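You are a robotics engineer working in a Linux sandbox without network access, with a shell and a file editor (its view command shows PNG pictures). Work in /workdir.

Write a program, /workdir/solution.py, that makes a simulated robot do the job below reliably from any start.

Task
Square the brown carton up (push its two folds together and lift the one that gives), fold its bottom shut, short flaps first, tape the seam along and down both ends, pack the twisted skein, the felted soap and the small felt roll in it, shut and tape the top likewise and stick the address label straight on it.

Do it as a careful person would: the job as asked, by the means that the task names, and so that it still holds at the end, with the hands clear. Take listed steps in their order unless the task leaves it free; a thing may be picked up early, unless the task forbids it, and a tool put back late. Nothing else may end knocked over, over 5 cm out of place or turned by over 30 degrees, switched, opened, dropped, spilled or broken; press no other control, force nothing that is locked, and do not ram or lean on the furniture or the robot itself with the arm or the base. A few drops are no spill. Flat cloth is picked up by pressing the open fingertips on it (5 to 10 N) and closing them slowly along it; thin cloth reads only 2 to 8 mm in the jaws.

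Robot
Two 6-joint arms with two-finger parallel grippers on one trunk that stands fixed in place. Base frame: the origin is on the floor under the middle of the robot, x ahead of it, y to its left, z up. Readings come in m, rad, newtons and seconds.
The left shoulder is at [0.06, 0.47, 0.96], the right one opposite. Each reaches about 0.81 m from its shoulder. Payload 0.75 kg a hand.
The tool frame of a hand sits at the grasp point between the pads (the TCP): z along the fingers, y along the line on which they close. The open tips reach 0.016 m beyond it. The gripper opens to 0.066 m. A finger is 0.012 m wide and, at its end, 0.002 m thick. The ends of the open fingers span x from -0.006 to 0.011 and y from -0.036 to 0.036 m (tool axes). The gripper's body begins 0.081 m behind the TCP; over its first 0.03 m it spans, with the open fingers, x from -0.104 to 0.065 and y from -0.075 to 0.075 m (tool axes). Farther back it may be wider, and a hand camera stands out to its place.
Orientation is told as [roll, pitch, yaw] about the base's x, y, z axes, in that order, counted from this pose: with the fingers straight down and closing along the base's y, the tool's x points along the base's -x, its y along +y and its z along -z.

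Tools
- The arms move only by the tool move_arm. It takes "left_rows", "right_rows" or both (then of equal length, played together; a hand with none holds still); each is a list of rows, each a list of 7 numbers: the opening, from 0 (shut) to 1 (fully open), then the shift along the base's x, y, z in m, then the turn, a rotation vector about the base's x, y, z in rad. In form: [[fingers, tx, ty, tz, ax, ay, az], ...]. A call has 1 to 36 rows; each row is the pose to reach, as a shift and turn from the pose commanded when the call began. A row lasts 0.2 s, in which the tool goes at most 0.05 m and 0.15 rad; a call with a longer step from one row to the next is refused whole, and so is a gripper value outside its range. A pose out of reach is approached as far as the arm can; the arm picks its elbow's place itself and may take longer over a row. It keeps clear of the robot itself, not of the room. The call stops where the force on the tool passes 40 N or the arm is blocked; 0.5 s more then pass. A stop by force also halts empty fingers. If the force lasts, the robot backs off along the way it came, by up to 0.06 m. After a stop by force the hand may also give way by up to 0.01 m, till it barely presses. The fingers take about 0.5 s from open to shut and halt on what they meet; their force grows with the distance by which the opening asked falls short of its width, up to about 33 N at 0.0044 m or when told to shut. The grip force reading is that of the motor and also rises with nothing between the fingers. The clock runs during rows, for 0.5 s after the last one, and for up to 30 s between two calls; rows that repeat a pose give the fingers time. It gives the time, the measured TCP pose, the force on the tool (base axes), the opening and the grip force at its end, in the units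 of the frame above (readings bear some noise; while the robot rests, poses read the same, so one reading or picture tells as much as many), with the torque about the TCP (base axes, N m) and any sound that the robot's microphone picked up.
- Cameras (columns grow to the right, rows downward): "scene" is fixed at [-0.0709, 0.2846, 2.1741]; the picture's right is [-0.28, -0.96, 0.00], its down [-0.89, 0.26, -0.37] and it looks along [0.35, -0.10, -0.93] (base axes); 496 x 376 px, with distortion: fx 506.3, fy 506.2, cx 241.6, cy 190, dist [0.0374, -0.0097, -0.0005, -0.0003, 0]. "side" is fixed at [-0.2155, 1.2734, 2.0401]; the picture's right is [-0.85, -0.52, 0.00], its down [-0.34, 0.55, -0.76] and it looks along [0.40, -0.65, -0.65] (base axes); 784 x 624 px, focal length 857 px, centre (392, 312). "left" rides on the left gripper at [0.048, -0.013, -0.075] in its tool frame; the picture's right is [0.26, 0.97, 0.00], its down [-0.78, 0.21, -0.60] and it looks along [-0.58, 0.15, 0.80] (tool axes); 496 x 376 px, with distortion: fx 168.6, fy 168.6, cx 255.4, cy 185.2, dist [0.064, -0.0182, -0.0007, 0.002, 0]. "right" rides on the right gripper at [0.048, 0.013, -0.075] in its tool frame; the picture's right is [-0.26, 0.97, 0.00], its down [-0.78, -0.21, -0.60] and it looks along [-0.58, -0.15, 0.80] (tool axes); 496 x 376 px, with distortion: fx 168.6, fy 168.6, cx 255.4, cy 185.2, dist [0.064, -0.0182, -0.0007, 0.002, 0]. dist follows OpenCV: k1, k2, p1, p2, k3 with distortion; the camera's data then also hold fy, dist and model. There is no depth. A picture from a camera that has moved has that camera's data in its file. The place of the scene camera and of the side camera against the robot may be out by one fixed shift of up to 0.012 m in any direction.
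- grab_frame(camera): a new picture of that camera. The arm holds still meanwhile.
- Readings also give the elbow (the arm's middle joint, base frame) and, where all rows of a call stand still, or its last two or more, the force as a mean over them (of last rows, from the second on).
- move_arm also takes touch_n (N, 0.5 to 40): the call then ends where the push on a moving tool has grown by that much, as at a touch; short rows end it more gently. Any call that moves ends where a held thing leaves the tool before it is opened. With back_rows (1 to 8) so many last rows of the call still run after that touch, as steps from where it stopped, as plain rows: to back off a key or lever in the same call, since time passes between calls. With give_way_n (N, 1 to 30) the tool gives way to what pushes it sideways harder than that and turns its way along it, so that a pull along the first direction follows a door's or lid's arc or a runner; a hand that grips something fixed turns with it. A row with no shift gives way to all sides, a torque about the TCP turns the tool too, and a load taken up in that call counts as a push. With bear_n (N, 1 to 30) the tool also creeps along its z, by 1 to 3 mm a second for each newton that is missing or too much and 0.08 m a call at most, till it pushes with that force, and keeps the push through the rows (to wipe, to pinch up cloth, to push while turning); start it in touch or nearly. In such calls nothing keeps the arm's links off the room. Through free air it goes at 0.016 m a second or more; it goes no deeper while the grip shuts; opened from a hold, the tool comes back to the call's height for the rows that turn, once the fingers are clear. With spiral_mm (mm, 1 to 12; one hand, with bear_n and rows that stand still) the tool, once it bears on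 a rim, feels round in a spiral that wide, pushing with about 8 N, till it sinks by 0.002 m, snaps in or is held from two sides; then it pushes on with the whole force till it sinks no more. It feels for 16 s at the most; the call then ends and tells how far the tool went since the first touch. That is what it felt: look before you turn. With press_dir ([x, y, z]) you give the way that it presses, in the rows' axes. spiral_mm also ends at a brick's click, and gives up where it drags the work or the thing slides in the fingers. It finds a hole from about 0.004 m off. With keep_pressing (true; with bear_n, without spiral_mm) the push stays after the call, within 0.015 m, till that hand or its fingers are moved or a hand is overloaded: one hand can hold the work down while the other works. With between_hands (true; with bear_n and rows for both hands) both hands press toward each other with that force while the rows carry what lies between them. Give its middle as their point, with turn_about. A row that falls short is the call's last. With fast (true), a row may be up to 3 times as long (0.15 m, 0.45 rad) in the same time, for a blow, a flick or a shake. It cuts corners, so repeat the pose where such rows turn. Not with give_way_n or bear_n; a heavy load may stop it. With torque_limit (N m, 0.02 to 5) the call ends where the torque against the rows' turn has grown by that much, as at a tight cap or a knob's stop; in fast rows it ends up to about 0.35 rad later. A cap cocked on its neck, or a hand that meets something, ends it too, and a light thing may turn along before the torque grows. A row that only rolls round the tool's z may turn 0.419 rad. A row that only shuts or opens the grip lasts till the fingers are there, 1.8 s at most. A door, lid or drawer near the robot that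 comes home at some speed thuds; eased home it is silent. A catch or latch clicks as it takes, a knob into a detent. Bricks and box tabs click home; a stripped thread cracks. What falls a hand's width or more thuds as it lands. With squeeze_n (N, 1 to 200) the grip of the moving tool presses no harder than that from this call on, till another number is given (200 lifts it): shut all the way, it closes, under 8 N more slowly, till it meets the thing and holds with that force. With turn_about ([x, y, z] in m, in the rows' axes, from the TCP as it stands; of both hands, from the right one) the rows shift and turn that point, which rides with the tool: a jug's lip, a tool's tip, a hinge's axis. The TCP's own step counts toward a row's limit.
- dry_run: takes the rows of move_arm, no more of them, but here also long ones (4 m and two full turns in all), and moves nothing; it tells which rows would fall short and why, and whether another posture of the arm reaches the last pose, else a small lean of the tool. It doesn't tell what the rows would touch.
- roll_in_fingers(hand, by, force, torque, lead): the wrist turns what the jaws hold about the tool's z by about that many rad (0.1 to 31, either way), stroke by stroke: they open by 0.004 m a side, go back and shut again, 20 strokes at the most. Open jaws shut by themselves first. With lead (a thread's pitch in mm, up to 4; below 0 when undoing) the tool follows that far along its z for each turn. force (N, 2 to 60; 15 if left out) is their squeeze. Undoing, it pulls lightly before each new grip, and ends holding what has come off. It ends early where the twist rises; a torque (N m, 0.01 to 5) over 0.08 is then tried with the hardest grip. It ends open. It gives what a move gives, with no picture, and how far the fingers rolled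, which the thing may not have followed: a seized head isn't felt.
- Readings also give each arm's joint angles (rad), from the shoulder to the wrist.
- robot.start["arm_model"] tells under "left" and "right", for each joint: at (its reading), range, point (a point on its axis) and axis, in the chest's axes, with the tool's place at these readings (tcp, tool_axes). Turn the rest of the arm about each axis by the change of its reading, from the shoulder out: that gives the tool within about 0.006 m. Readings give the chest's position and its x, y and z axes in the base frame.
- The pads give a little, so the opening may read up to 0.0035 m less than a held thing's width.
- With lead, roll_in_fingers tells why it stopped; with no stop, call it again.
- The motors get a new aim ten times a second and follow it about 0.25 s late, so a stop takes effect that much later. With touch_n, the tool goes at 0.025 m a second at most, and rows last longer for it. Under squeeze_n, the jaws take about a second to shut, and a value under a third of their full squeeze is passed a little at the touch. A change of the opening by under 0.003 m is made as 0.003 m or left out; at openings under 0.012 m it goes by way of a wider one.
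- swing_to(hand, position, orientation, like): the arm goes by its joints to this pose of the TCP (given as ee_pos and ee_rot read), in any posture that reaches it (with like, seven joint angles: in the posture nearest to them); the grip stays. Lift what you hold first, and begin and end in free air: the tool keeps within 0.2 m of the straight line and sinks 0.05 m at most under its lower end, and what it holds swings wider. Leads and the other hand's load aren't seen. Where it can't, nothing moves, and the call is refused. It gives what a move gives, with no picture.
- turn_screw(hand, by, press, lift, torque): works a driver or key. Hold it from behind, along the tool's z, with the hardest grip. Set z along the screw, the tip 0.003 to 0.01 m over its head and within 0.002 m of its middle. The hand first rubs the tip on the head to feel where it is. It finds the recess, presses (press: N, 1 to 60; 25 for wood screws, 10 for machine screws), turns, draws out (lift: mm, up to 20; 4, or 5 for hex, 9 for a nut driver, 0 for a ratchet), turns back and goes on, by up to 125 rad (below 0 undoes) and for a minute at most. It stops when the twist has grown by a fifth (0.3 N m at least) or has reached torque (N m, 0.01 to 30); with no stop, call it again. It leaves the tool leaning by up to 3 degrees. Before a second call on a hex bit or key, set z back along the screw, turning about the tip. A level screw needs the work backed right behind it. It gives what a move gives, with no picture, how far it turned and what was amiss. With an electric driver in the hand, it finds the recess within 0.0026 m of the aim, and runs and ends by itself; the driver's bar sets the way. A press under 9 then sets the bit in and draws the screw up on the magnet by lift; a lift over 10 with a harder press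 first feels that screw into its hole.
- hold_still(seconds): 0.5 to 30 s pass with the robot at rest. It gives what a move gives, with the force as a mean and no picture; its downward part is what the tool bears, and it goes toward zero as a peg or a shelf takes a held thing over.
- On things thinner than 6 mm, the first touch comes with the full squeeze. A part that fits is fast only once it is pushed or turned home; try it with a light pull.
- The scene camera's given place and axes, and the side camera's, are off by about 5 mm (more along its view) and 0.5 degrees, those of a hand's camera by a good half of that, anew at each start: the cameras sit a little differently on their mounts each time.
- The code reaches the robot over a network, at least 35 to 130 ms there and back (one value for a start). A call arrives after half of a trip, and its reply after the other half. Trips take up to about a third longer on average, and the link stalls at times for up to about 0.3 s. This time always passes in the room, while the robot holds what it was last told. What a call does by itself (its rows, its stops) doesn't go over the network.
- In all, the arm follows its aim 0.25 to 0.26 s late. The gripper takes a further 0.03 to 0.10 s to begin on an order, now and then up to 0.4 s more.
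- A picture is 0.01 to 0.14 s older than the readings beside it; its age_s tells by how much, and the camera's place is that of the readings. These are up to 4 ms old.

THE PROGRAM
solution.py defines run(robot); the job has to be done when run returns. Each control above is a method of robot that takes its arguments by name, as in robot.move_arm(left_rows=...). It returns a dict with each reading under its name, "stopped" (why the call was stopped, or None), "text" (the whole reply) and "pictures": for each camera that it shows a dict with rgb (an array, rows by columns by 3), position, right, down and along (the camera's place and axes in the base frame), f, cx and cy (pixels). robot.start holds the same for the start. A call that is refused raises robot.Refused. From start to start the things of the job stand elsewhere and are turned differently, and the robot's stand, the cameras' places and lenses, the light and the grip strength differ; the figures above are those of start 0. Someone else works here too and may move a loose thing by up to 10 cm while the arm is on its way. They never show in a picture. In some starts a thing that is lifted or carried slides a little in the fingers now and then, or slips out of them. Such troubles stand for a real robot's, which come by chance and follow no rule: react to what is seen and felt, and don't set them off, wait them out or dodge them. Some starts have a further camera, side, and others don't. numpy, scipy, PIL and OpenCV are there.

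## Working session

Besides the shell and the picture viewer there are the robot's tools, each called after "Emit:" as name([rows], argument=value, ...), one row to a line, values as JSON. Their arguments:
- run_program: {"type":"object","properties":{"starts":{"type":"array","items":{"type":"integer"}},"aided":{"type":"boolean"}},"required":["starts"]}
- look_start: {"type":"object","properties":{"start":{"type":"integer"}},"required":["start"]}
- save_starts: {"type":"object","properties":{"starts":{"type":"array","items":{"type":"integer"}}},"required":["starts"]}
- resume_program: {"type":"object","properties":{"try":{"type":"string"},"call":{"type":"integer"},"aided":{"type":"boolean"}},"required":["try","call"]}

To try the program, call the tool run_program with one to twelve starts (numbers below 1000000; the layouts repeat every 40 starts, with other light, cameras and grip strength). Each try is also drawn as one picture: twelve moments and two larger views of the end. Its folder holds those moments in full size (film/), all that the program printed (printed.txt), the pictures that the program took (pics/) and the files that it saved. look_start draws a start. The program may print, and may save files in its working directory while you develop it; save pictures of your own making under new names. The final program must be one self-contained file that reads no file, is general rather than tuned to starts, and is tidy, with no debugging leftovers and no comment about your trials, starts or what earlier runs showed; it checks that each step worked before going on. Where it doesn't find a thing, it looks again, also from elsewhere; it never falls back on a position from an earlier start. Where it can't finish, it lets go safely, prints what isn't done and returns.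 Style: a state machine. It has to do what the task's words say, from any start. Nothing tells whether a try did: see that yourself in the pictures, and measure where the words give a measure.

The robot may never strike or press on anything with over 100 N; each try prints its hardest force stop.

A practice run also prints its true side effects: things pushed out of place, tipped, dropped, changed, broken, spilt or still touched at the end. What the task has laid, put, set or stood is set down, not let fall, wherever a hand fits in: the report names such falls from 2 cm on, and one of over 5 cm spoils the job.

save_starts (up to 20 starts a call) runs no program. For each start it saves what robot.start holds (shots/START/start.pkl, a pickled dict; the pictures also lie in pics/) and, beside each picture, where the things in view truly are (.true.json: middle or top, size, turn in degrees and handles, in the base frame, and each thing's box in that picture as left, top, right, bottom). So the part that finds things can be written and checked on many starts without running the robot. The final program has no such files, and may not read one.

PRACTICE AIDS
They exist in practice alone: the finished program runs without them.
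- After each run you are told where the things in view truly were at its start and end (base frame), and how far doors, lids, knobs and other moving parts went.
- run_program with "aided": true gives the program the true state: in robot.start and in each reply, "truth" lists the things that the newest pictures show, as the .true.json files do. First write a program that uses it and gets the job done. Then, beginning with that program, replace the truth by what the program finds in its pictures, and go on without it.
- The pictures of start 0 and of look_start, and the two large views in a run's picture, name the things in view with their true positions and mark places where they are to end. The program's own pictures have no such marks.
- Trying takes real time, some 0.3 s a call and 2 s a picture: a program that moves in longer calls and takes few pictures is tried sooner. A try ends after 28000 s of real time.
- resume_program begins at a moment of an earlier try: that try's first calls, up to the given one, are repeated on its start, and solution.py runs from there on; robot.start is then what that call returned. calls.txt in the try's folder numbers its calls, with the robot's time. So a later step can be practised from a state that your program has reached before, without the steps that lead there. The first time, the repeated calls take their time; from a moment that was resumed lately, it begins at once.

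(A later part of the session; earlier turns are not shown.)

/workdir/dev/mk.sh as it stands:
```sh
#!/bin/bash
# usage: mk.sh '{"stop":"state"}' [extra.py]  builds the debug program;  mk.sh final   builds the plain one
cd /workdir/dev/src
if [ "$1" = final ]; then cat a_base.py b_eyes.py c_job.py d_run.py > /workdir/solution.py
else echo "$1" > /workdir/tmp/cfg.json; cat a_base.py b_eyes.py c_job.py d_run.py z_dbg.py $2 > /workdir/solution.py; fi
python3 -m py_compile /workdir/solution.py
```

Emit:
resume_program(try="158_start163", call=280, aided=true)

```text
start 163: the program ran to its end; ended at 640 s after 106 calls; force stops 0; side effects: none; picture: runs/168_start163/film.png
truly, at the start (base frame, m): brown carton middle [0.375, 0.128, 0.742], turned -95.0 degrees; twisted skein middle [0.245, 0.292, 0.758], turned 50.0 degrees; brown carton inside top [0.33, 0.131, 0.813], turned -95.0 degrees; felted soap middle [0.353, 0.356, 0.756], turned 91.0 degrees; small felt roll middle [0.455, 0.315, 0.759], turned 129.0 degrees; address label middle [0.299, -0.443, 0.815], turned -115.0 degrees; brown carton back bottom flap middle [0.277, -0.005, 0.751], turned to 0.0 degrees (shut 90.0, open 0.0); brown carton back wall middle [0.364, -0.012, 0.751], turned to 178.0 degrees (shut 90.0, open 0.0); brown carton front bottom flap middle [0.289, 0.135, 0.742], turned to 0.0 degrees (shut 90.0, open 0.0); brown carton back top flap middle [0.45, -0.019, 0.751], turned to 0.0 degrees (shut 90.0, open 0.0); brown carton left bottom flap middle [0.295, 0.169, 0.748], turned to 0.0 degrees (shut 90.0, open 0.0); brown carton left wall middle [0.378, 0.163, 0.748], turned to 2.0 degrees (shut 90.0, open 0.0); leaflet middle [0.584, 0.32, 0.887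], turned -90.0 degrees; brown carton front top flap middle [0.461, 0.121, 0.742], turned to 0.0 degrees (shut 90.0, open 0.0); brown carton left top flap middle [0.46, 0.156, 0.748], turned to 0.0 degrees (shut 90.0, open 0.0); teal tape gun middle [0.451, -0.232, 0.769], turned 23.0 degrees
truly, at the end (base frame, m): brown carton middle [0.379, -0.034, 0.792], turned -170.0 degrees; twisted skein middle [0.345, -0.012, 0.766], turned -167.0 degrees; brown carton inside top [0.367, 0.036, 0.748], turned -170.0 degrees; felted soap middle [0.338, 0.061, 0.762], turned -172.0 degrees; small felt roll middle [0.335, 0.022, 0.79], turned 12.0 degrees; address label middle [0.299, -0.443, 0.815], turned -115.0 degrees; brown carton back top flap middle [0.345, 0.126, 0.873], turned to -33.7 degrees (shut 90.0, open 0.0); brown carton front top flap middle [0.383, -0.055, 0.872], turned to -36.0 degrees (shut 90.0, open 0.0); brown carton right top flap middle [0.259, 0.018, 0.875], turned to 0.1 degrees (shut 90.0, open 0.0); brown carton back wall middle [0.349, 0.106, 0.792], turned to 92.6 degrees (shut 90.0, open 0.0); brown carton left top flap middle [0.47, 0.054, 0.875], turned to -1.2 degrees (shut 90.0, open 0.0); brown carton right wall middle [0.259, 0.018, 0.792], turned to 87.4 degrees (shut 90.0, open 0.0); teal tape gun middle [0.458, -0.24, 0.769], turned 16.0 degrees; brown carton left wall middle [0.469, 0.054, 0.792], turned to 87.4 degrees (shut 90.0, open 0.0); brown carton front bottom flap middle [0.373, 0.001, 0.742], turned to 90.2 degrees (shut 90.0, open 0.0); brown carton back bottom flap middle [0.355, 0.071, 0.742], turned to 90.2 degrees (shut 90.0, open 0.0)
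truly, parts that move: brown carton back bottom flap turns from 90 (shut) to 0 (open) degrees: 0 at the start, 0 to 90.3 on the way, 90.2 at the end; brown carton back wall turns from 90 (shut) to 0 (open) degrees: 178 at the start, 92.6 to 178 on the way, 92.6 at the end; brown carton front bottom flap turns from 90 (shut) to 0 (open) degrees: 0 at the start, 0 to 90.2 on the way, 90.2 at the end; brown carton back top flap turns from 90 (shut) to 0 (open) degrees: 0 at the start, -33.7 to 0 on the way, -33.7 at the end; brown carton left bottom flap turns from 90 (shut) to 0 (open) degrees: 0 at the start, 0 to 89.9 on the way, 89.8 at the end; brown carton left wall turns from 90 (shut) to 0 (open) degrees: 2 at the start, 2 to 87.4 on the way, 87.4 at the end; brown carton front top flap turns from 90 (shut) to 0 (open) degrees: 0 at the start, -37.8 to 0 on the way, -36 at the end; brown carton left top flap turns from 90 (shut) to 0 (open) degrees: 0 at the start, -1.2 to 0 on the way, -1.2 at the end
resumed 167_start163/state280.key inspect 0.000
inspect@280 fetch@284 pick@298 stow@314 pick@326 stow@340 pick@353 stow@368 pick@380 gather@386 -> gather
```

```bash
cd /workdir && dev/mk.sh '{"max":8,"lines":2}'
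```

```text
(no output)
```

Emit:
run_program(starts=[166,167,168,169,170,171,172,173,174,175], aided=true)

```text
start 166: the program ran to its end; ended at 1120 s after 653 calls; force stops 0; side effects: none; picture: runs/169_start166/film.png
truly, at the start (base frame, m): brown carton middle [0.515, 0.11, 0.742], turned -90.0 degrees; twisted skein middle [0.471, 0.307, 0.758], turned 158.0 degrees; brown carton inside top [0.47, 0.11, 0.813], turned -90.0 degrees; felted soap middle [0.503, 0.471, 0.756], turned 102.0 degrees; small felt roll middle [0.379, 0.472, 0.759], turned -114.0 degrees; address label middle [0.545, -0.41, 0.815], turned -90.0 degrees; brown carton back bottom flap middle [0.429, -0.03, 0.751], turned to 0.0 degrees (shut 90.0, open 0.0); brown carton left bottom flap middle [0.433, 0.145, 0.748], turned to 0.0 degrees (shut 90.0, open 0.0); brown carton front bottom flap middle [0.429, 0.11, 0.742], turned to 0.0 degrees (shut 90.0, open 0.0); brown carton back wall middle [0.515, -0.03, 0.751], turned to 178.0 degrees (shut 90.0, open 0.0); brown carton left wall middle [0.515, 0.145, 0.748], turned to 2.0 degrees (shut 90.0, open 0.0); brown carton left top flap middle [0.597, 0.145, 0.748], turned to 0.0 degrees (shut 90.0, open 0.0); brown carton back top flap middle [0.601, -0.03, 0.751], turned to 0.0 degrees (shut 90.0, open 0.0); brown carton front top flap middle [0.601, 0.11, 0.742], turned to 0.0 degrees (shut 90.0, open 0.0)
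truly, at the end (base frame, m): brown carton middle [0.384, -0.065, 0.792], turned 149.0 degrees; twisted skein middle [0.371, -0.029, 0.766], turned 152.0 degrees; felted soap middle [0.416, 0.039, 0.762], turned 147.0 degrees; small felt roll middle [0.383, 0.007, 0.783], turned -28.0 degrees; address label middle [0.409, -0.019, 0.845], turned -121.0 degrees; brown carton right top flap middle [0.358, 0.037, 0.839], turned to 90.0 degrees (shut 90.0, open 0.0); brown carton front top flap middle [0.402, -0.034, 0.843], turned to 90.3 degrees (shut 90.0, open 0.0); brown carton back top flap middle [0.434, 0.031, 0.843], turned to 90.3 degrees (shut 90.0, open 0.0); brown carton left top flap middle [0.478, -0.039, 0.839], turned to 90.0 degrees (shut 90.0, open 0.0); brown carton right wall middle [0.326, 0.053, 0.792], turned to 87.2 degrees (shut 90.0, open 0.0); brown carton back wall middle [0.452, 0.062, 0.792], turned to 92.8 degrees (shut 90.0, open 0.0); brown carton left wall middle [0.51, -0.056, 0.792], turned to 87.2 degrees (shut 90.0, open 0.0); brown carton front bottom flap middle [0.402, -0.034, 0.742], turned to 90.0 degrees (shut 90.0, open 0.0); teal tape gun middle [0.538, -0.253, 0.769], turned 5.0 degrees; brown carton back bottom flap middle [0.434, 0.031, 0.742], turned to 90.0 degrees (shut 90.0, open 0.0); brown carton left bottom flap middle [0.478, -0.039, 0.745], turned to 89.7 degrees (shut 90.0, open 0.0)
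truly, parts that move: brown carton back bottom flap turns from 90 (shut) to 0 (open) degrees: 0 at the start, 0 to 90.3 on the way, 90 at the end; brown carton left bottom flap turns from 90 (shut) to 0 (open) degrees: 0 at the start, -2.2 to 102.9 on the way, 89.7 at the end; brown carton front bottom flap turns from 90 (shut) to 0 (open) degrees: 0 at the start, -4.3 to 90.6 on the way, 90 at the end; brown carton back wall turns from 90 (shut) to 0 (open) degrees: 178 at the start, 45 to 178 on the way, 92.8 at the end; brown carton left wall turns from 90 (shut) to 0 (open) degrees: 2 at the start, 2 to 135 on the way, 87.2 at the end; brown carton left top flap turns from 90 (shut) to 0 (open) degrees: 0 at the start, -5.8 to 160.7 on the way, 90 at the end; brown carton back top flap turns from 90 (shut) to 0 (open) degrees: 0 at the start, -35.6 to 90.4 on the way, 90.3 at the end; brown carton front top flap turns from 90 (shut) to 0 (open) degrees: 0 at the start, -36.5 to 90.4 on the way, 90.3 at the end
  REACH square:1575 right short 0.008 to [0.439 0.058 0.828] q [ 0.9   0.94  0.88  0.18  0.91 -0.77]
  REACH square:1576 right short 0.008 to [ 0.441 -0.067  0.974] q [ 0.81  0.81  0.58 -0.    1.76 -0.78]
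  FIT 146 bot 0.414 -0.003 -31 sh1 q0.70 -1,-2,-0@93/92 -2,2,-0@4/1 1,1,-0@101/100 2,-2,1@91/91
  FIT 149 bot 0.412 -0.003 -30 sh2 q0.70 -2,-0,-0@93/92 -6,3,-0@4/1 -1,0,-0@100/100 3,-3,1@91/91
  STOP 164 in row 10 (right hand): the held thing left the tool; the commanded pose is now th
take_gun: stopped in row 10 (right hand): the held thing left the tool; the commanded pose is now the measured one
  STOP 210 in row 10 (right hand): the held thing left the tool; the commanded pose is now th
take_gun: stopped in row 10 (right hand): the held thing left the tool; the commanded pose is now the measured one
survey@0 make_room@32 slide@32 inspect_lying@38 make_room@42 square@42 inspect_lying@61 stand_up@65 short@79 crease_far@104 near@117 right@140 left@149 take_gun@156 recover@164 drag_gun@169 recover@179 inspect@185 right@189 left@195 take_gun@202 recover@210 drag_gun@215 recover@225 inspect@231 right@235 left@241 take_gun@248 right_gun@256 tape@261 put_gun@302 check_tape@307 tip_over@315 set_upright@329 spread@343 pick@356 stow@370 pick@382 stow@397 pick@410 stow@425 pick@437 gather@443 short@455 crease_far@480 near@494 right@517 left@526 take_gun@533 right_gun@541 tape@546 put_gun@589 check_tape@594 take_label@605 stick_label@620 press_label@640 -> done

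start 167: the program ran to its end; ended at 276 s after 200 calls; force stops 0; side effects: none; picture: runs/169_start167/film.png
truly, at the start (base frame, m): brown carton middle [0.365, 0.09, 0.742], turned -71.0 degrees; twisted skein middle [0.337, 0.307, 0.758], turned -175.0 degrees; brown carton inside top [0.323, 0.076, 0.813], turned -71.0 degrees; felted soap middle [0.495, 0.262, 0.756], turned 169.0 degrees; small felt roll middle [0.389, 0.438, 0.759], turned -119.0 degrees; address label middle [0.535, -0.46, 0.815], turned -86.0 degrees; brown carton back bottom flap middle [0.329, -0.07, 0.751], turned to 0.0 degrees (shut 90.0, open 0.0); brown carton back wall middle [0.411, -0.042, 0.751], turned to 178.0 degrees (shut 90.0, open 0.0); leaflet middle [0.634, 0.27, 0.887], turned -90.0 degrees; brown carton back top flap middle [0.492, -0.013, 0.751], turned to 0.0 degrees (shut 90.0, open 0.0); brown carton front bottom flap middle [0.283, 0.062, 0.742], turned to 0.0 degrees (shut 90.0, open 0.0); brown carton left bottom flap middle [0.276, 0.097, 0.748], turned to 0.0 degrees (shut 90.0, open 0.0); brown carton left wall middle [0.354, 0.124, 0.748], turned to 2.0 degrees (shut 90.0, open 0.0); brown carton front top flap middle [0.447, 0.119, 0.742], turned to 0.0 degrees (shut 90.0, open 0.0); brown carton left top flap middle [0.431, 0.151, 0.748], turned to 0.0 degrees (shut 90.0, open 0.0); teal tape gun middle [0.422, -0.276, 0.769], turned -4.0 degrees
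truly, at the end (base frame, m): brown carton middle [0.377, 0.09, 0.742], turned -78.0 degrees; twisted skein middle [0.337, 0.307, 0.758], turned -175.0 degrees; brown carton inside top [0.333, 0.081, 0.813], turned -78.0 degrees; felted soap middle [0.495, 0.262, 0.756], turned 169.0 degrees; small felt roll middle [0.389, 0.438, 0.759], turned -119.0 degrees; address label middle [0.535, -0.46, 0.815], turned -86.0 degrees; brown carton right bottom flap middle [0.331, -0.098, 0.744], turned to 0.0 degrees (shut 90.0, open 0.0); brown carton left bottom flap middle [0.289, 0.108, 0.748], turned to 0.0 degrees (shut 90.0, open 0.0); brown carton back bottom flap middle [0.321, -0.065, 0.751], turned to 0.0 degrees (shut 90.0, open 0.0); brown carton left wall middle [0.37, 0.124, 0.748], turned to 2.0 degrees (shut 90.0, open 0.0); brown carton front bottom flap middle [0.292, 0.073, 0.742], turned to 0.1 degrees (shut 90.0, open 0.0); brown carton back wall middle [0.405, -0.047, 0.751], turned to 178.0 degrees (shut 90.0, open 0.0); brown carton left top flap middle [0.451, 0.141, 0.748], turned to 0.0 degrees (shut 90.0, open 0.0); teal tape gun middle [0.422, -0.276, 0.769], turned -4.0 degrees; brown carton front top flap middle [0.462, 0.107, 0.742], turned to 0.0 degrees (shut 90.0, open 0.0); brown carton back top flap middle [0.49, -0.03, 0.751], turned to 0.0 degrees (shut 90.0, open 0.0)
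truly, parts that move: brown carton back bottom flap turns from 90 (shut) to 0 (open) degrees: 0 at the start, 0 to 0 on the way, 0 at the end; brown carton back wall turns from 90 (shut) to 0 (open) degrees: 178 at the start, 178 to 178 on the way, 178 at the end; brown carton back top flap turns from 90 (shut) to 0 (open) degrees: 0 at the start, 0 to 0 on the way, 0 at the end; brown carton front bottom flap turns from 90 (shut) to 0 (open) degrees: 0 at the start, 0 to 0.1 on the way, 0.1 at the end; brown carton left bottom flap turns from 90 (shut) to 0 (open) degrees: 0 at the start, 0 to 0 on the way, 0 at the end; brown carton left wall turns from 90 (shut) to 0 (open) degrees: 2 at the start, 2 to 2 on the way, 2 at the end; brown carton front top flap turns from 90 (shut) to 0 (open) degrees: 0 at the start, 0 to 0 on the way, 0 at the end; brown carton left top flap turns from 90 (shut) to 0 (open) degrees: 0 at the start, 0 to 0 on the way, 0 at the end
  STOP 64 in row 8 (right hand): the arm was blocked (hand on something outside); the comman
square: stopped in row 8 (right hand): the arm was blocked (hand on something outside); the commanded pose is now the measured one
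  STOP 86 in row 8 (right hand): the arm was blocked (hand on something outside); the comman
square: stopped in row 8 (right hand): the arm was blocked (hand on something outside); the commanded pose is now the measured one
square: stopped in row 8 (right hand): the arm was blocked (hand on something outside); the commanded pose is now the measured one
square: stopped in row 8 (right hand): the arm was blocked (hand on something outside); the commanded pose is now the measured one
square: stopped in row 9 (right hand): the arm was blocked (hand on something outside); the commanded pose is now the measured one
square: stopped in row 9 (right hand): the arm was blocked (hand on something outside); the commanded pose is now the measured one
square: stopped in row 9 (right hand): the arm was blocked (hand on something outside); the commanded pose is now the measured one
survey@0 make_room@31 square@31 inspect_lying@47 make_room@51 square@51 recover@64 inspect_lying@69 make_room@73 square@73 recover@86 inspect_lying@90 make_room@94 square@94 recover@107 inspect_lying@112 make_room@116 square@116 recover@129 inspect_lying@133 make_room@137 square@137 recover@150 inspect_lying@154 make_room@158 square@158 recover@171 inspect_lying@175 make_room@179 square@179 recover@192 inspect_lying@196 make_room@200 -> make_room

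start 168: the program ran to its end; ended at 993 s after 562 calls; force stops 0; side effects: none; picture: runs/169_start168/film.png
truly, at the start (base frame, m): brown carton middle [0.46, 0.125, 0.742], turned -87.0 degrees; twisted skein middle [0.377, 0.327, 0.758], turned 96.0 degrees; brown carton inside top [0.415, 0.122, 0.813], turned -87.0 degrees; felted soap middle [0.474, 0.333, 0.756], turned -94.0 degrees; small felt roll middle [0.496, 0.465, 0.759], turned -143.0 degrees; address label middle [0.563, -0.435, 0.815], turned -72.0 degrees; brown carton back bottom flap middle [0.382, -0.02, 0.751], turned to 0.0 degrees (shut 90.0, open 0.0); brown carton back wall middle [0.468, -0.015, 0.751], turned to 178.0 degrees (shut 90.0, open 0.0); brown carton front bottom flap middle [0.374, 0.12, 0.742], turned to 0.0 degrees (shut 90.0, open 0.0); brown carton left bottom flap middle [0.375, 0.155, 0.748], turned to 0.0 degrees (shut 90.0, open 0.0); brown carton back top flap middle [0.554, -0.01, 0.751], turned to 0.0 degrees (shut 90.0, open 0.0); brown carton left wall middle [0.458, 0.16, 0.748], turned to 2.0 degrees (shut 90.0, open 0.0); brown carton front top flap middle [0.546, 0.13, 0.742], turned to 0.0 degrees (shut 90.0, open 0.0); teal tape gun middle [0.514, -0.268, 0.769], turned 3.0 degrees; brown carton left top flap middle [0.54, 0.165, 0.748], turned to 0.0 degrees (shut 90.0, open 0.0); leaflet middle [0.718, 0.324, 0.887], turned -89.0 degrees
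truly, at the end (base frame, m): brown carton middle [0.383, -0.057, 0.792], turned 149.0 degrees; twisted skein middle [0.372, -0.019, 0.766], turned 153.0 degrees; brown carton inside top [0.42, 0.004, 0.748], turned 149.0 degrees; felted soap middle [0.412, 0.044, 0.762], turned -31.0 degrees; small felt roll middle [0.385, 0.015, 0.789], turned -27.0 degrees; address label middle [0.406, -0.021, 0.845], turned 59.0 degrees; brown carton front top flap middle [0.402, -0.027, 0.843], turned to 90.3 degrees (shut 90.0, open 0.0); brown carton right top flap middle [0.357, 0.044, 0.839], turned to 90.0 degrees (shut 90.0, open 0.0); brown carton back top flap middle [0.433, 0.039, 0.843], turned to 90.3 degrees (shut 90.0, open 0.0); brown carton left top flap middle [0.478, -0.032, 0.838], turned to 92.4 degrees (shut 90.0, open 0.0); brown carton right wall middle [0.326, 0.061, 0.792], turned to 87.2 degrees (shut 90.0, open 0.0); brown carton back wall middle [0.452, 0.069, 0.792], turned to 92.8 degrees (shut 90.0, open 0.0); brown carton left wall middle [0.509, -0.049, 0.792], turned to 87.2 degrees (shut 90.0, open 0.0); brown carton front bottom flap middle [0.402, -0.027, 0.742], turned to 90.0 degrees (shut 90.0, open 0.0); teal tape gun middle [0.513, -0.28, 0.769], turned 1.0 degrees; brown carton back bottom flap middle [0.433, 0.039, 0.742], turned to 90.0 degrees (shut 90.0, open 0.0)
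truly, parts that move: brown carton back bottom flap turns from 90 (shut) to 0 (open) degrees: 0 at the start, 0 to 90.4 on the way, 90 at the end; brown carton back wall turns from 90 (shut) to 0 (open) degrees: 178 at the start, 45 to 178 on the way, 92.8 at the end; brown carton front bottom flap turns from 90 (shut) to 0 (open) degrees: 0 at the start, -3.9 to 90.7 on the way, 90 at the end; brown carton left bottom flap turns from 90 (shut) to 0 (open) degrees: 0 at the start, -2.8 to 104.7 on the way, 89.7 at the end; brown carton back top flap turns from 90 (shut) to 0 (open) degrees: 0 at the start, -36.6 to 90.4 on the way, 90.3 at the end; brown carton left wall turns from 90 (shut) to 0 (open) degrees: 2 at the start, 2 to 135 on the way, 87.2 at the end; brown carton front top flap turns from 90 (shut) to 0 (open) degrees: 0 at the start, -39.4 to 90.4 on the way, 90.3 at the end; brown carton left top flap turns from 90 (shut) to 0 (open) degrees: 0 at the start, -5 to 164.9 on the way, 92.4 at the end
survey@0 make_room@31 slide@31 inspect_lying@38 make_room@42 square@42 inspect_lying@61 stand_up@65 short@79 crease_far@98 near@111 right@134 left@140 take_gun@147 right_gun@155 tape@160 put_gun@199 check_tape@204 tip_over@212 set_upright@226 spread@240 pick@252 stow@266 pick@278 stow@292 pick@305 stow@321 pick@332 gather@338 short@350 crease_far@375 near@388 right@411 left@417 take_gun@424 right_gun@432 tape@437 put_gun@480 check_tape@485 take_label@496 take_label@513 stick_label@524 press_label@549 -> done

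start 169: the program ran to its end; ended at 872 s after 525 calls; force stops 0; side effects: none; picture: runs/169_start169/film.png
truly, at the start (base frame, m): brown carton middle [0.388, 0.106, 0.742], turned -79.0 degrees; twisted skein middle [0.353, 0.394, 0.758], turned 94.0 degrees; brown carton inside top [0.344, 0.097, 0.813], turned -79.0 degrees; felted soap middle [0.503, 0.271, 0.756], turned -2.0 degrees; small felt roll middle [0.474, 0.393, 0.759], turned 156.0 degrees; address label middle [0.451, -0.46, 0.815], turned -56.0 degrees; brown carton back bottom flap middle [0.329, -0.048, 0.751], turned to 0.0 degrees (shut 90.0, open 0.0); brown carton back wall middle [0.414, -0.032, 0.751], turned to 178.0 degrees (shut 90.0, open 0.0); brown carton back top flap middle [0.499, -0.016, 0.751], turned to 0.0 degrees (shut 90.0, open 0.0); brown carton front bottom flap middle [0.303, 0.09, 0.742], turned to 0.0 degrees (shut 90.0, open 0.0); brown carton left bottom flap middle [0.301, 0.125, 0.748], turned to 0.0 degrees (shut 90.0, open 0.0); brown carton left wall middle [0.382, 0.14, 0.748], turned to 2.0 degrees (shut 90.0, open 0.0); brown carton front top flap middle [0.473, 0.122, 0.742], turned to 0.0 degrees (shut 90.0, open 0.0); brown carton left top flap middle [0.463, 0.155, 0.748], turned to 0.0 degrees (shut 90.0, open 0.0); teal tape gun middle [0.472, -0.237, 0.769], turned -3.0 degrees; leaflet middle [0.661, 0.258, 0.887], turned -89.0 degrees
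truly, at the end (base frame, m): brown carton middle [0.357, -0.049, 0.792], turned 153.0 degrees; twisted skein middle [0.342, -0.019, 0.766], turned 153.0 degrees; brown carton inside top [0.389, 0.015, 0.748], turned 153.0 degrees; felted soap middle [0.385, 0.057, 0.762], turned 151.0 degrees; small felt roll middle [0.354, 0.019, 0.775], turned 153.0 degrees; address label middle [0.38, -0.005, 0.845], turned 63.0 degrees; brown carton front top flap middle [0.373, -0.017, 0.843], turned to 90.3 degrees (shut 90.0, open 0.0); brown carton right top flap middle [0.324, 0.049, 0.839], turned to 90.0 degrees (shut 90.0, open 0.0); brown carton back top flap middle [0.4, 0.05, 0.843], turned to 90.3 degrees (shut 90.0, open 0.0); brown carton left top flap middle [0.449, -0.017, 0.839], turned to 91.0 degrees (shut 90.0, open 0.0); brown carton right wall middle [0.291, 0.064, 0.792], turned to 87.4 degrees (shut 90.0, open 0.0); brown carton back wall middle [0.416, 0.082, 0.792], turned to 92.6 degrees (shut 90.0, open 0.0); brown carton left wall middle [0.482, -0.032, 0.792], turned to 87.4 degrees (shut 90.0, open 0.0); teal tape gun middle [0.468, -0.242, 0.769], turned 0.0 degrees; brown carton front bottom flap middle [0.373, -0.018, 0.742], turned to 90.0 degrees (shut 90.0, open 0.0); brown carton back bottom flap middle [0.4, 0.05, 0.742], turned to 90.0 degrees (shut 90.0, open 0.0)
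truly, parts that move: brown carton back bottom flap turns from 90 (shut) to 0 (open) degrees: 0 at the start, 0 to 90.4 on the way, 90 at the end; brown carton back wall turns from 90 (shut) to 0 (open) degrees: 178 at the start, 45 to 178 on the way, 92.6 at the end; brown carton back top flap turns from 90 (shut) to 0 (open) degrees: 0 at the start, -36 to 90.4 on the way, 90.3 at the end; brown carton front bottom flap turns from 90 (shut) to 0 (open) degrees: 0 at the start, -4.3 to 90.6 on the way, 90 at the end; brown carton left bottom flap turns from 90 (shut) to 0 (open) degrees: 0 at the start, -2.2 to 107.1 on the way, 89.7 at the end; brown carton left wall turns from 90 (shut) to 0 (open) degrees: 2 at the start, 2 to 135 on the way, 87.4 at the end; brown carton front top flap turns from 90 (shut) to 0 (open) degrees: 0 at the start, -37.5 to 90.4 on the way, 90.3 at the end; brown carton left top flap turns from 90 (shut) to 0 (open) degrees: 0 at the start, -2.2 to 163.6 on the way, 91 at the end
survey@0 make_room@31 square@31 inspect_lying@50 stand_up@54 short@68 crease_far@87 near@101 right@124 left@130 take_gun@137 right_gun@145 tape@150 put_gun@187 check_tape@192 tip_over@200 set_upright@214 spread@228 pick@241 stow@255 pick@267 stow@281 pick@295 stow@310 pick@322 gather@328 short@340 crease_far@365 near@378 right@401 left@407 take_gun@414 right_gun@422 tape@427 put_gun@464 check_tape@469 take_label@480 stick_label@493 press_label@512 -> done

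start 170: the program ran to its end; ended at 925 s after 560 calls; force stops 0; side effects: none; picture: runs/169_start170/film.png
truly, at the start (base frame, m): brown carton middle [0.418, 0.104, 0.742], turned -82.0 degrees; twisted skein middle [0.466, 0.254, 0.758], turned -2.0 degrees; brown carton inside top [0.374, 0.097, 0.813], turned -82.0 degrees; felted soap middle [0.368, 0.346, 0.756], turned -4.0 degrees; small felt roll middle [0.452, 0.452, 0.759], turned 158.0 degrees; address label middle [0.562, -0.438, 0.815], turned -71.0 degrees; brown carton back bottom flap middle [0.352, -0.047, 0.751], turned to 0.0 degrees (shut 90.0, open 0.0); brown carton back wall middle [0.437, -0.035, 0.751], turned to 178.0 degrees (shut 90.0, open 0.0); brown carton front bottom flap middle [0.333, 0.092, 0.742], turned to 0.0 degrees (shut 90.0, open 0.0); brown carton back top flap middle [0.523, -0.023, 0.751], turned to 0.0 degrees (shut 90.0, open 0.0); brown carton left bottom flap middle [0.332, 0.127, 0.748], turned to 0.0 degrees (shut 90.0, open 0.0); brown carton left wall middle [0.413, 0.138, 0.748], turned to 2.0 degrees (shut 90.0, open 0.0); teal tape gun middle [0.515, -0.215, 0.769], turned 11.0 degrees; brown carton front top flap middle [0.504, 0.115, 0.742], turned to 0.0 degrees (shut 90.0, open 0.0); brown carton left top flap middle [0.495, 0.15, 0.748], turned to 0.0 degrees (shut 90.0, open 0.0); leaflet middle [0.661, 0.271, 0.887], turned -86.0 degrees
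truly, at the end (base frame, m): brown carton middle [0.361, -0.051, 0.792], turned 151.0 degrees; twisted skein middle [0.349, -0.013, 0.766], turned 146.0 degrees; brown carton inside top [0.395, 0.012, 0.748], turned 151.0 degrees; felted soap middle [0.389, 0.05, 0.762], turned 151.0 degrees; small felt roll middle [0.362, 0.021, 0.79], turned 150.0 degrees; address label middle [0.381, -0.012, 0.845], turned 62.0 degrees; brown carton right top flap middle [0.331, 0.049, 0.839], turned to 90.0 degrees (shut 90.0, open 0.0); brown carton front top flap middle [0.378, -0.02, 0.843], turned to 90.3 degrees (shut 90.0, open 0.0); brown carton back top flap middle [0.407, 0.046, 0.843], turned to 90.3 degrees (shut 90.0, open 0.0); brown carton left top flap middle [0.454, -0.022, 0.839], turned to 90.4 degrees (shut 90.0, open 0.0); brown carton right wall middle [0.299, 0.065, 0.792], turned to 87.4 degrees (shut 90.0, open 0.0); brown carton back wall middle [0.424, 0.078, 0.792], turned to 92.6 degrees (shut 90.0, open 0.0); brown carton left wall middle [0.486, -0.038, 0.792], turned to 87.4 degrees (shut 90.0, open 0.0); brown carton front bottom flap middle [0.378, -0.02, 0.742], turned to 90.0 degrees (shut 90.0, open 0.0); brown carton back bottom flap middle [0.407, 0.046, 0.742], turned to 90.0 degrees (shut 90.0, open 0.0); teal tape gun middle [0.516, -0.225, 0.769], turned 11.0 degrees
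truly, parts that move: brown carton back bottom flap turns from 90 (shut) to 0 (open) degrees: 0 at the start, 0 to 90.4 on the way, 90 at the end; brown carton back wall turns from 90 (shut) to 0 (open) degrees: 178 at the start, 45 to 178 on the way, 92.6 at the end; brown carton front bottom flap turns from 90 (shut) to 0 (open) degrees: 0 at the start, -4.4 to 90.6 on the way, 90 at the end; brown carton back top flap turns from 90 (shut) to 0 (open) degrees: 0 at the start, -36.2 to 90.4 on the way, 90.3 at the end; brown carton left bottom flap turns from 90 (shut) to 0 (open) degrees: 0 at the start, -1.7 to 106.8 on the way, 89.7 at the end; brown carton left wall turns from 90 (shut) to 0 (open) degrees: 2 at the start, 2 to 135 on the way, 87.4 at the end; brown carton front top flap turns from 90 (shut) to 0 (open) degrees: 0 at the start, -37.6 to 90.4 on the way, 90.3 at the end; brown carton left top flap turns from 90 (shut) to 0 (open) degrees: 0 at the start, -3.4 to 160.3 on the way, 90.4 at the end
survey@0 make_room@31 slide@31 inspect_lying@37 make_room@41 clear@41 make_room@53 square@53 inspect_lying@72 stand_up@76 short@90 crease_far@109 near@123 right@146 left@152 take_gun@159 right_gun@167 tape@172 put_gun@211 check_tape@216 tip_over@224 set_upright@238 spread@252 pick@265 stow@280 pick@293 stow@307 pick@321 stow@336 pick@347 gather@353 short@365 crease_far@390 near@404 right@427 left@433 take_gun@440 right_gun@448 tape@454 put_gun@493 check_tape@498 take_label@509 stick_label@522 press_label@547 -> done

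start 171: the program ran to its end; ended at 941 s after 562 calls; force stops 0; side effects: none; picture: runs/169_start171/film.png
truly, at the start (base frame, m): brown carton middle [0.41, 0.197, 0.742], turned -84.0 degrees; twisted skein middle [0.412, 0.452, 0.758], turned -79.0 degrees; brown carton inside top [0.366, 0.193, 0.813], turned -84.0 degrees; felted soap middle [0.506, 0.401, 0.756], turned -73.0 degrees; small felt roll middle [0.594, 0.43, 0.759], turned 91.0 degrees; address label middle [0.622, -0.394, 0.815], turned -72.0 degrees; brown carton back bottom flap middle [0.339, 0.049, 0.751], turned to 0.0 degrees (shut 90.0, open 0.0); brown carton back wall middle [0.425, 0.058, 0.751], turned to 178.0 degrees (shut 90.0, open 0.0); brown carton front bottom flap middle [0.324, 0.189, 0.742], turned to 0.0 degrees (shut 90.0, open 0.0); brown carton left bottom flap middle [0.325, 0.224, 0.748], turned to 0.0 degrees (shut 90.0, open 0.0); brown carton left wall middle [0.407, 0.232, 0.748], turned to 2.0 degrees (shut 90.0, open 0.0); brown carton back top flap middle [0.51, 0.067, 0.751], turned to 0.0 degrees (shut 90.0, open 0.0); brown carton left top flap middle [0.489, 0.241, 0.748], turned to 0.0 degrees (shut 90.0, open 0.0); brown carton front top flap middle [0.496, 0.206, 0.742], turned to 0.0 degrees (shut 90.0, open 0.0); teal tape gun middle [0.55, -0.167, 0.769], turned 16.0 degrees; leaflet middle [0.727, 0.4, 0.887], turned -90.0 degrees
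truly, at the end (base frame, m): brown carton middle [0.385, -0.069, 0.792], turned 150.0 degrees; twisted skein middle [0.372, -0.038, 0.766], turned -30.0 degrees; brown carton inside top [0.421, -0.007, 0.748], turned 150.0 degrees; felted soap middle [0.417, 0.035, 0.762], turned -35.0 degrees; small felt roll middle [0.383, 0.0, 0.777], turned 149.0 degrees; address label middle [0.412, -0.027, 0.845], turned 60.0 degrees; brown carton right top flap middle [0.358, 0.031, 0.839], turned to 90.0 degrees (shut 90.0, open 0.0); brown carton front top flap middle [0.403, -0.039, 0.843], turned to 90.3 degrees (shut 90.0, open 0.0); brown carton back top flap middle [0.434, 0.027, 0.843], turned to 90.3 degrees (shut 90.0, open 0.0); brown carton left top flap middle [0.479, -0.043, 0.839], turned to 90.0 degrees (shut 90.0, open 0.0); brown carton right wall middle [0.326, 0.048, 0.792], turned to 87.5 degrees (shut 90.0, open 0.0); brown carton back wall middle [0.452, 0.058, 0.792], turned to 92.5 degrees (shut 90.0, open 0.0); brown carton left wall middle [0.511, -0.06, 0.792], turned to 87.5 degrees (shut 90.0, open 0.0); brown carton front bottom flap middle [0.403, -0.039, 0.742], turned to 90.0 degrees (shut 90.0, open 0.0); brown carton back bottom flap middle [0.434, 0.027, 0.742], turned to 90.0 degrees (shut 90.0, open 0.0); teal tape gun middle [0.556, -0.181, 0.769], turned 16.0 degrees
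truly, parts that move: brown carton back bottom flap turns from 90 (shut) to 0 (open) degrees: 0 at the start, -1.3 to 90.4 on the way, 90 at the end; brown carton back wall turns from 90 (shut) to 0 (open) degrees: 178 at the start, 45 to 178 on the way, 92.5 at the end; brown carton front bottom flap turns from 90 (shut) to 0 (open) degrees: 0 at the start, -5.1 to 90.5 on the way, 90 at the end; brown carton left bottom flap turns from 90 (shut) to 0 (open) degrees: 0 at the start, -2.4 to 104.2 on the way, 89.7 at the end; brown carton left wall turns from 90 (shut) to 0 (open) degrees: 2 at the start, 2 to 135 on the way, 87.5 at the end; brown carton back top flap turns from 90 (shut) to 0 (open) degrees: 0 at the start, -37 to 90.4 on the way, 90.3 at the end; brown carton left top flap turns from 90 (shut) to 0 (open) degrees: 0 at the start, -3.3 to 161.4 on the way, 90 at the end; brown carton front top flap turns from 90 (shut) to 0 (open) degrees: 0 at the start, -39 to 90.4 on the way, 90.3 at the end
survey@0 make_room@31 square@31 inspect_lying@50 make_room@54 square@54 inspect_lying@75 stand_up@79 short@93 crease_far@118 near@131 right@154 left@160 take_gun@167 right_gun@175 tape@180 put_gun@217 check_tape@222 tip_over@230 set_upright@244 spread@258 pick@270 stow@284 pick@296 stow@310 pick@323 stow@337 pick@349 gather@355 short@367 crease_far@392 near@405 right@428 left@434 take_gun@441 right_gun@452 tape@458 put_gun@497 check_tape@502 take_label@513 stick_label@526 press_label@549 -> done

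start 172: the program ran to its end; ended at 959 s after 562 calls; force stops 0; side effects: none; picture: runs/169_start172/film.png
truly, at the start (base frame, m): brown carton middle [0.436, 0.102, 0.742], turned -91.0 degrees; twisted skein middle [0.355, 0.396, 0.758], turned -84.0 degrees; brown carton inside top [0.391, 0.102, 0.813], turned -91.0 degrees; felted soap middle [0.487, 0.394, 0.756], turned 17.0 degrees; small felt roll middle [0.465, 0.291, 0.759], turned -164.0 degrees; address label middle [0.556, -0.432, 0.815], turned -110.0 degrees; brown carton back bottom flap middle [0.347, -0.037, 0.751], turned to 0.0 degrees (shut 90.0, open 0.0); brown carton left bottom flap middle [0.354, 0.138, 0.748], turned to 0.0 degrees (shut 90.0, open 0.0); brown carton back wall middle [0.433, -0.038, 0.751], turned to 178.0 degrees (shut 90.0, open 0.0); brown carton left wall middle [0.436, 0.137, 0.748], turned to 2.0 degrees (shut 90.0, open 0.0); brown carton front bottom flap middle [0.349, 0.103, 0.742], turned to 0.0 degrees (shut 90.0, open 0.0); brown carton left top flap middle [0.519, 0.135, 0.748], turned to 0.0 degrees (shut 90.0, open 0.0); brown carton back top flap middle [0.52, -0.04, 0.751], turned to 0.0 degrees (shut 90.0, open 0.0); leaflet middle [0.656, 0.356, 0.887], turned -87.0 degrees; brown carton front top flap middle [0.522, 0.1, 0.742], turned to 0.0 degrees (shut 90.0, open 0.0); teal tape gun middle [0.508, -0.246, 0.769], turned -5.0 degrees
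truly, at the end (base frame, m): brown carton middle [0.351, -0.053, 0.792], turned 154.0 degrees; twisted skein middle [0.336, -0.015, 0.766], turned -23.0 degrees; brown carton inside top [0.382, 0.011, 0.748], turned 154.0 degrees; felted soap middle [0.374, 0.05, 0.762], turned 151.0 degrees; small felt roll middle [0.345, 0.021, 0.789], turned -24.0 degrees; address label middle [0.364, -0.008, 0.845], turned -117.0 degrees; brown carton front top flap middle [0.366, -0.021, 0.843], turned to 90.3 degrees (shut 90.0, open 0.0); brown carton right top flap middle [0.316, 0.046, 0.839], turned to 90.0 degrees (shut 90.0, open 0.0); brown carton back top flap middle [0.392, 0.047, 0.843], turned to 90.3 degrees (shut 90.0, open 0.0); brown carton left top flap middle [0.443, -0.02, 0.838], turned to 91.3 degrees (shut 90.0, open 0.0); brown carton back wall middle [0.408, 0.079, 0.792], turned to 92.8 degrees (shut 90.0, open 0.0); brown carton right wall middle [0.283, 0.06, 0.792], turned to 87.2 degrees (shut 90.0, open 0.0); brown carton left wall middle [0.475, -0.034, 0.792], turned to 87.2 degrees (shut 90.0, open 0.0); brown carton front bottom flap middle [0.366, -0.021, 0.742], turned to 90.0 degrees (shut 90.0, open 0.0); brown carton back bottom flap middle [0.392, 0.047, 0.742], turned to 90.0 degrees (shut 90.0, open 0.0); brown carton left bottom flap middle [0.443, -0.02, 0.745], turned to 89.7 degrees (shut 90.0, open 0.0)
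truly, parts that move: brown carton back bottom flap turns from 90 (shut) to 0 (open) degrees: 0 at the start, 0 to 90.3 on the way, 90 at the end; brown carton left bottom flap turns from 90 (shut) to 0 (open) degrees: 0 at the start, -2.2 to 104.3 on the way, 89.7 at the end; brown carton back wall turns from 90 (shut) to 0 (open) degrees: 178 at the start, 45 to 178 on the way, 92.8 at the end; brown carton left wall turns from 90 (shut) to 0 (open) degrees: 2 at the start, 2 to 135 on the way, 87.2 at the end; brown carton front bottom flap turns from 90 (shut) to 0 (open) degrees: 0 at the start, -4.6 to 90.5 on the way, 90 at the end; brown carton left top flap turns from 90 (shut) to 0 (open) degrees: 0 at the start, -2.8 to 160.3 on the way, 91.3 at the end; brown carton back top flap turns from 90 (shut) to 0 (open) degrees: 0 at the start, -35 to 90.4 on the way, 90.3 at the end; brown carton front top flap turns from 90 (shut) to 0 (open) degrees: 0 at the start, -39.9 to 90.4 on the way, 90.3 at the end
survey@0 make_room@31 slide@31 inspect_lying@37 make_room@41 clear@41 make_room@55 square@55 inspect_lying@74 stand_up@78 short@92 crease_far@111 near@123 right@146 left@152 take_gun@159 right_gun@167 tape@172 put_gun@209 check_tape@214 tip_over@222 set_upright@236 spread@250 pick@263 stow@277 pick@289 stow@303 pick@317 stow@342 pick@353 gather@359 short@371 crease_far@396 near@409 right@432 left@438 take_gun@445 right_gun@453 tape@458 put_gun@497 check_tape@502 take_label@513 stick_label@528 press_label@549 -> done

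start 173: the program ran to its end; ended at 991 s after 572 calls; force stops 0; side effects: none; picture: runs/169_start173/film.png
truly, at the start (base frame, m): brown carton middle [0.443, 0.173, 0.742], turned -70.0 degrees; twisted skein middle [0.484, 0.596, 0.758], turned 59.0 degrees; brown carton inside top [0.401, 0.158, 0.813], turned -70.0 degrees; felted soap middle [0.47, 0.378, 0.756], turned 27.0 degrees; small felt roll middle [0.594, 0.383, 0.759], turned -94.0 degrees; address label middle [0.596, -0.326, 0.815], turned -115.0 degrees; brown carton back bottom flap middle [0.411, 0.012, 0.751], turned to 0.0 degrees (shut 90.0, open 0.0); brown carton front bottom flap middle [0.362, 0.143, 0.742], turned to 0.0 degrees (shut 90.0, open 0.0); brown carton left bottom flap middle [0.353, 0.177, 0.748], turned to 0.0 degrees (shut 90.0, open 0.0); brown carton back wall middle [0.492, 0.042, 0.751], turned to 178.0 degrees (shut 90.0, open 0.0); brown carton left wall middle [0.431, 0.206, 0.748], turned to 2.0 degrees (shut 90.0, open 0.0); brown carton back top flap middle [0.573, 0.072, 0.751], turned to 0.0 degrees (shut 90.0, open 0.0); brown carton front top flap middle [0.524, 0.203, 0.742], turned to 0.0 degrees (shut 90.0, open 0.0); brown carton left top flap middle [0.508, 0.235, 0.748], turned to 0.0 degrees (shut 90.0, open 0.0); teal tape gun middle [0.591, -0.128, 0.769], turned 9.0 degrees; leaflet middle [0.717, 0.388, 0.887], turned -86.0 degrees
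truly, at the end (base frame, m): brown carton middle [0.379, -0.01, 0.792], turned 150.0 degrees; twisted skein middle [0.367, 0.025, 0.766], turned 147.0 degrees; brown carton inside top [0.416, 0.052, 0.748], turned 150.0 degrees; felted soap middle [0.41, 0.094, 0.762], turned 148.0 degrees; small felt roll middle [0.382, 0.06, 0.783], turned -32.0 degrees; address label middle [0.392, 0.039, 0.845], turned -121.0 degrees; brown carton right top flap middle [0.352, 0.09, 0.839], turned to 90.0 degrees (shut 90.0, open 0.0); brown carton front top flap middle [0.397, 0.021, 0.843], turned to 90.3 degrees (shut 90.0, open 0.0); brown carton back top flap middle [0.428, 0.086, 0.843], turned to 90.3 degrees (shut 90.0, open 0.0); brown carton left top flap middle [0.474, 0.016, 0.839], turned to 90.1 degrees (shut 90.0, open 0.0); brown carton right wall middle [0.32, 0.107, 0.792], turned to 87.3 degrees (shut 90.0, open 0.0); brown carton back wall middle [0.446, 0.117, 0.792], turned to 92.7 degrees (shut 90.0, open 0.0); brown carton left wall middle [0.505, 0.0, 0.792], turned to 87.3 degrees (shut 90.0, open 0.0); brown carton front bottom flap middle [0.397, 0.021, 0.742], turned to 90.0 degrees (shut 90.0, open 0.0); brown carton back bottom flap middle [0.428, 0.086, 0.742], turned to 90.0 degrees (shut 90.0, open 0.0); brown carton left bottom flap middle [0.474, 0.016, 0.745], turned to 89.7 degrees (shut 90.0, open 0.0)
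truly, parts that move: brown carton back bottom flap turns from 90 (shut) to 0 (open) degrees: 0 at the start, 0 to 90.4 on the way, 90 at the end; brown carton front bottom flap turns from 90 (shut) to 0 (open) degrees: 0 at the start, -4.8 to 90.7 on the way, 90 at the end; brown carton left bottom flap turns from 90 (shut) to 0 (open) degrees: 0 at the start, -2.5 to 105.8 on the way, 89.7 at the end; brown carton back wall turns from 90 (shut) to 0 (open) degrees: 178 at the start, 45 to 178 on the way, 92.7 at the end; brown carton left wall turns from 90 (shut) to 0 (open) degrees: 2 at the start, 2 to 135 on the way, 87.3 at the end; brown carton back top flap turns from 90 (shut) to 0 (open) degrees: 0 at the start, -37 to 90.3 on the way, 90.3 at the end; brown carton front top flap turns from 90 (shut) to 0 (open) degrees: 0 at the start, -37.6 to 90.4 on the way, 90.3 at the end; brown carton left top flap turns from 90 (shut) to 0 (open) degrees: 0 at the start, -2.1 to 161.6 on the way, 90.1 at the end
  REACH square:1573 right short 0.011 to [ 0.45  -0.04   0.891] q [ 0.83  0.97  0.58 -0.    1.6  -1.  ]
  REACH square:1575 right short 0.023 to [0.429 0.066 0.83 ] q [ 0.9   1.01  0.77  0.28  1.01 -1.04]
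survey@0 make_room@31 slide@31 inspect_lying@37 make_room@41 square@41 inspect_lying@57 make_room@61 square@61 inspect_lying@80 stand_up@84 short@98 crease_far@117 near@131 right@154 left@160 take_gun@167 right_gun@175 tape@181 put_gun@218 check_tape@223 tip_over@231 set_upright@245 spread@259 pick@272 stow@286 pick@298 stow@315 pick@328 stow@351 pick@363 gather@369 short@381 crease_far@406 near@420 right@443 left@449 take_gun@456 right_gun@464 tape@470 put_gun@507 check_tape@512 take_label@523 stick_label@538 press_label@559 -> done

start 174: the program ran to its end; ended at 934 s after 547 calls; force stops 0; side effects: none; picture: runs/169_start174/film.png
truly, at the start (base frame, m): brown carton middle [0.465, 0.21, 0.742], turned -90.0 degrees; twisted skein middle [0.327, 0.544, 0.758], turned 99.0 degrees; brown carton inside top [0.42, 0.21, 0.813], turned -90.0 degrees; felted soap middle [0.476, 0.488, 0.756], turned 35.0 degrees; small felt roll middle [0.584, 0.46, 0.759], turned 85.0 degrees; address label middle [0.495, -0.31, 0.815], turned -90.0 degrees; brown carton back bottom flap middle [0.379, 0.07, 0.751], turned to 0.0 degrees (shut 90.0, open 0.0); brown carton back wall middle [0.465, 0.07, 0.751], turned to 178.0 degrees (shut 90.0, open 0.0); brown carton front bottom flap middle [0.379, 0.21, 0.742], turned to 0.0 degrees (shut 90.0, open 0.0); brown carton left bottom flap middle [0.383, 0.245, 0.748], turned to 0.0 degrees (shut 90.0, open 0.0); teal tape gun middle [0.489, -0.143, 0.769], turned 6.0 degrees; brown carton back top flap middle [0.551, 0.07, 0.751], turned to 0.0 degrees (shut 90.0, open 0.0); brown carton left wall middle [0.465, 0.245, 0.748], turned to 2.0 degrees (shut 90.0, open 0.0); leaflet middle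 [0.684, 0.42, 0.887], turned -90.0 degrees; brown carton left top flap middle [0.547, 0.245, 0.748], turned to 0.0 degrees (shut 90.0, open 0.0); brown carton front top flap middle [0.551, 0.21, 0.742], turned to 0.0 degrees (shut 90.0, open 0.0)
truly, at the end (base frame, m): brown carton middle [0.355, -0.018, 0.792], turned 154.0 degrees; twisted skein middle [0.342, 0.017, 0.766], turned 158.0 degrees; felted soap middle [0.381, 0.085, 0.762], turned 151.0 degrees; small felt roll middle [0.349, 0.054, 0.786], turned -22.0 degrees; address label middle [0.366, 0.033, 0.845], turned -115.0 degrees; brown carton front top flap middle [0.37, 0.014, 0.843], turned to 90.3 degrees (shut 90.0, open 0.0); brown carton right top flap middle [0.32, 0.08, 0.839], turned to 90.0 degrees (shut 90.0, open 0.0); brown carton back top flap middle [0.396, 0.082, 0.843], turned to 90.3 degrees (shut 90.0, open 0.0); brown carton left top flap middle [0.447, 0.015, 0.839], turned to 90.0 degrees (shut 90.0, open 0.0); brown carton back wall middle [0.412, 0.114, 0.792], turned to 92.8 degrees (shut 90.0, open 0.0); brown carton right wall middle [0.287, 0.094, 0.792], turned to 87.2 degrees (shut 90.0, open 0.0); brown carton left wall middle [0.479, 0.001, 0.792], turned to 87.2 degrees (shut 90.0, open 0.0); teal tape gun middle [0.488, -0.154, 0.769], turned 7.0 degrees; brown carton front bottom flap middle [0.37, 0.014, 0.742], turned to 90.0 degrees (shut 90.0, open 0.0); brown carton back bottom flap middle [0.396, 0.082, 0.742], turned to 90.0 degrees (shut 90.0, open 0.0); brown carton left bottom flap middle [0.447, 0.015, 0.745], turned to 89.7 degrees (shut 90.0, open 0.0)
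truly, parts that move: brown carton back bottom flap turns from 90 (shut) to 0 (open) degrees: 0 at the start, -1 to 90.4 on the way, 90 at the end; brown carton back wall turns from 90 (shut) to 0 (open) degrees: 178 at the start, 45 to 178 on the way, 92.8 at the end; brown carton front bottom flap turns from 90 (shut) to 0 (open) degrees: 0 at the start, -5 to 90.4 on the way, 90 at the end; brown carton left bottom flap turns from 90 (shut) to 0 (open) degrees: 0 at the start, -2.1 to 104.6 on the way, 89.7 at the end; brown carton back top flap turns from 90 (shut) to 0 (open) degrees: 0 at the start, -36.1 to 90.4 on the way, 90.3 at the end; brown carton left wall turns from 90 (shut) to 0 (open) degrees: 2 at the start, 2 to 135 on the way, 87.2 at the end; brown carton left top flap turns from 90 (shut) to 0 (open) degrees: 0 at the start, -2.9 to 160.4 on the way, 90 at the end; brown carton front top flap turns from 90 (shut) to 0 (open) degrees: 0 at the start, -37.9 to 90.4 on the way, 90.3 at the end
survey@0 make_room@31 slide@31 inspect_lying@37 make_room@41 square@41 inspect_lying@60 stand_up@64 short@78 crease_far@97 near@109 right@132 left@138 take_gun@145 right_gun@153 tape@156 put_gun@193 check_tape@198 tip_over@206 set_upright@220 spread@234 pick@247 stow@261 pick@273 stow@287 pick@301 stow@327 pick@338 gather@344 short@356 crease_far@381 near@395 right@418 left@424 take_gun@431 right_gun@439 tape@444 put_gun@483 check_tape@488 take_label@499 stick_label@513 press_label@534 -> done

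start 175: the program ran to its end; ended at 964 s after 562 calls; force stops 0; side effects: none; picture: runs/169_start175/film.png
truly, at the start (base frame, m): brown carton middle [0.417, -0.014, 0.742], turned -77.0 degrees; twisted skein middle [0.369, 0.144, 0.758], turned -177.0 degrees; brown carton inside top [0.373, -0.024, 0.813], turned -77.0 degrees; felted soap middle [0.397, 0.325, 0.756], turned 8.0 degrees; small felt roll middle [0.281, 0.254, 0.759], turned -122.0 degrees; address label middle [0.38, -0.538, 0.815], turned -120.0 degrees; brown carton back bottom flap middle [0.363, -0.17, 0.751], turned to 0.0 degrees (shut 90.0, open 0.0); brown carton back wall middle [0.448, -0.151, 0.751], turned to 178.0 degrees (shut 90.0, open 0.0); brown carton back top flap middle [0.532, -0.132, 0.751], turned to 0.0 degrees (shut 90.0, open 0.0); brown carton front bottom flap middle [0.332, -0.033, 0.742], turned to 0.0 degrees (shut 90.0, open 0.0); brown carton left bottom flap middle [0.329, 0.002, 0.748], turned to 0.0 degrees (shut 90.0, open 0.0); brown carton left wall middle [0.409, 0.02, 0.748], turned to 2.0 degrees (shut 90.0, open 0.0); brown carton front top flap middle [0.501, 0.005, 0.742], turned to 0.0 degrees (shut 90.0, open 0.0); brown carton left top flap middle [0.489, 0.038, 0.748], turned to 0.0 degrees (shut 90.0, open 0.0); teal tape gun middle [0.504, -0.354, 0.769], turned -6.0 degrees; leaflet middle [0.618, 0.208, 0.887], turned -91.0 degrees
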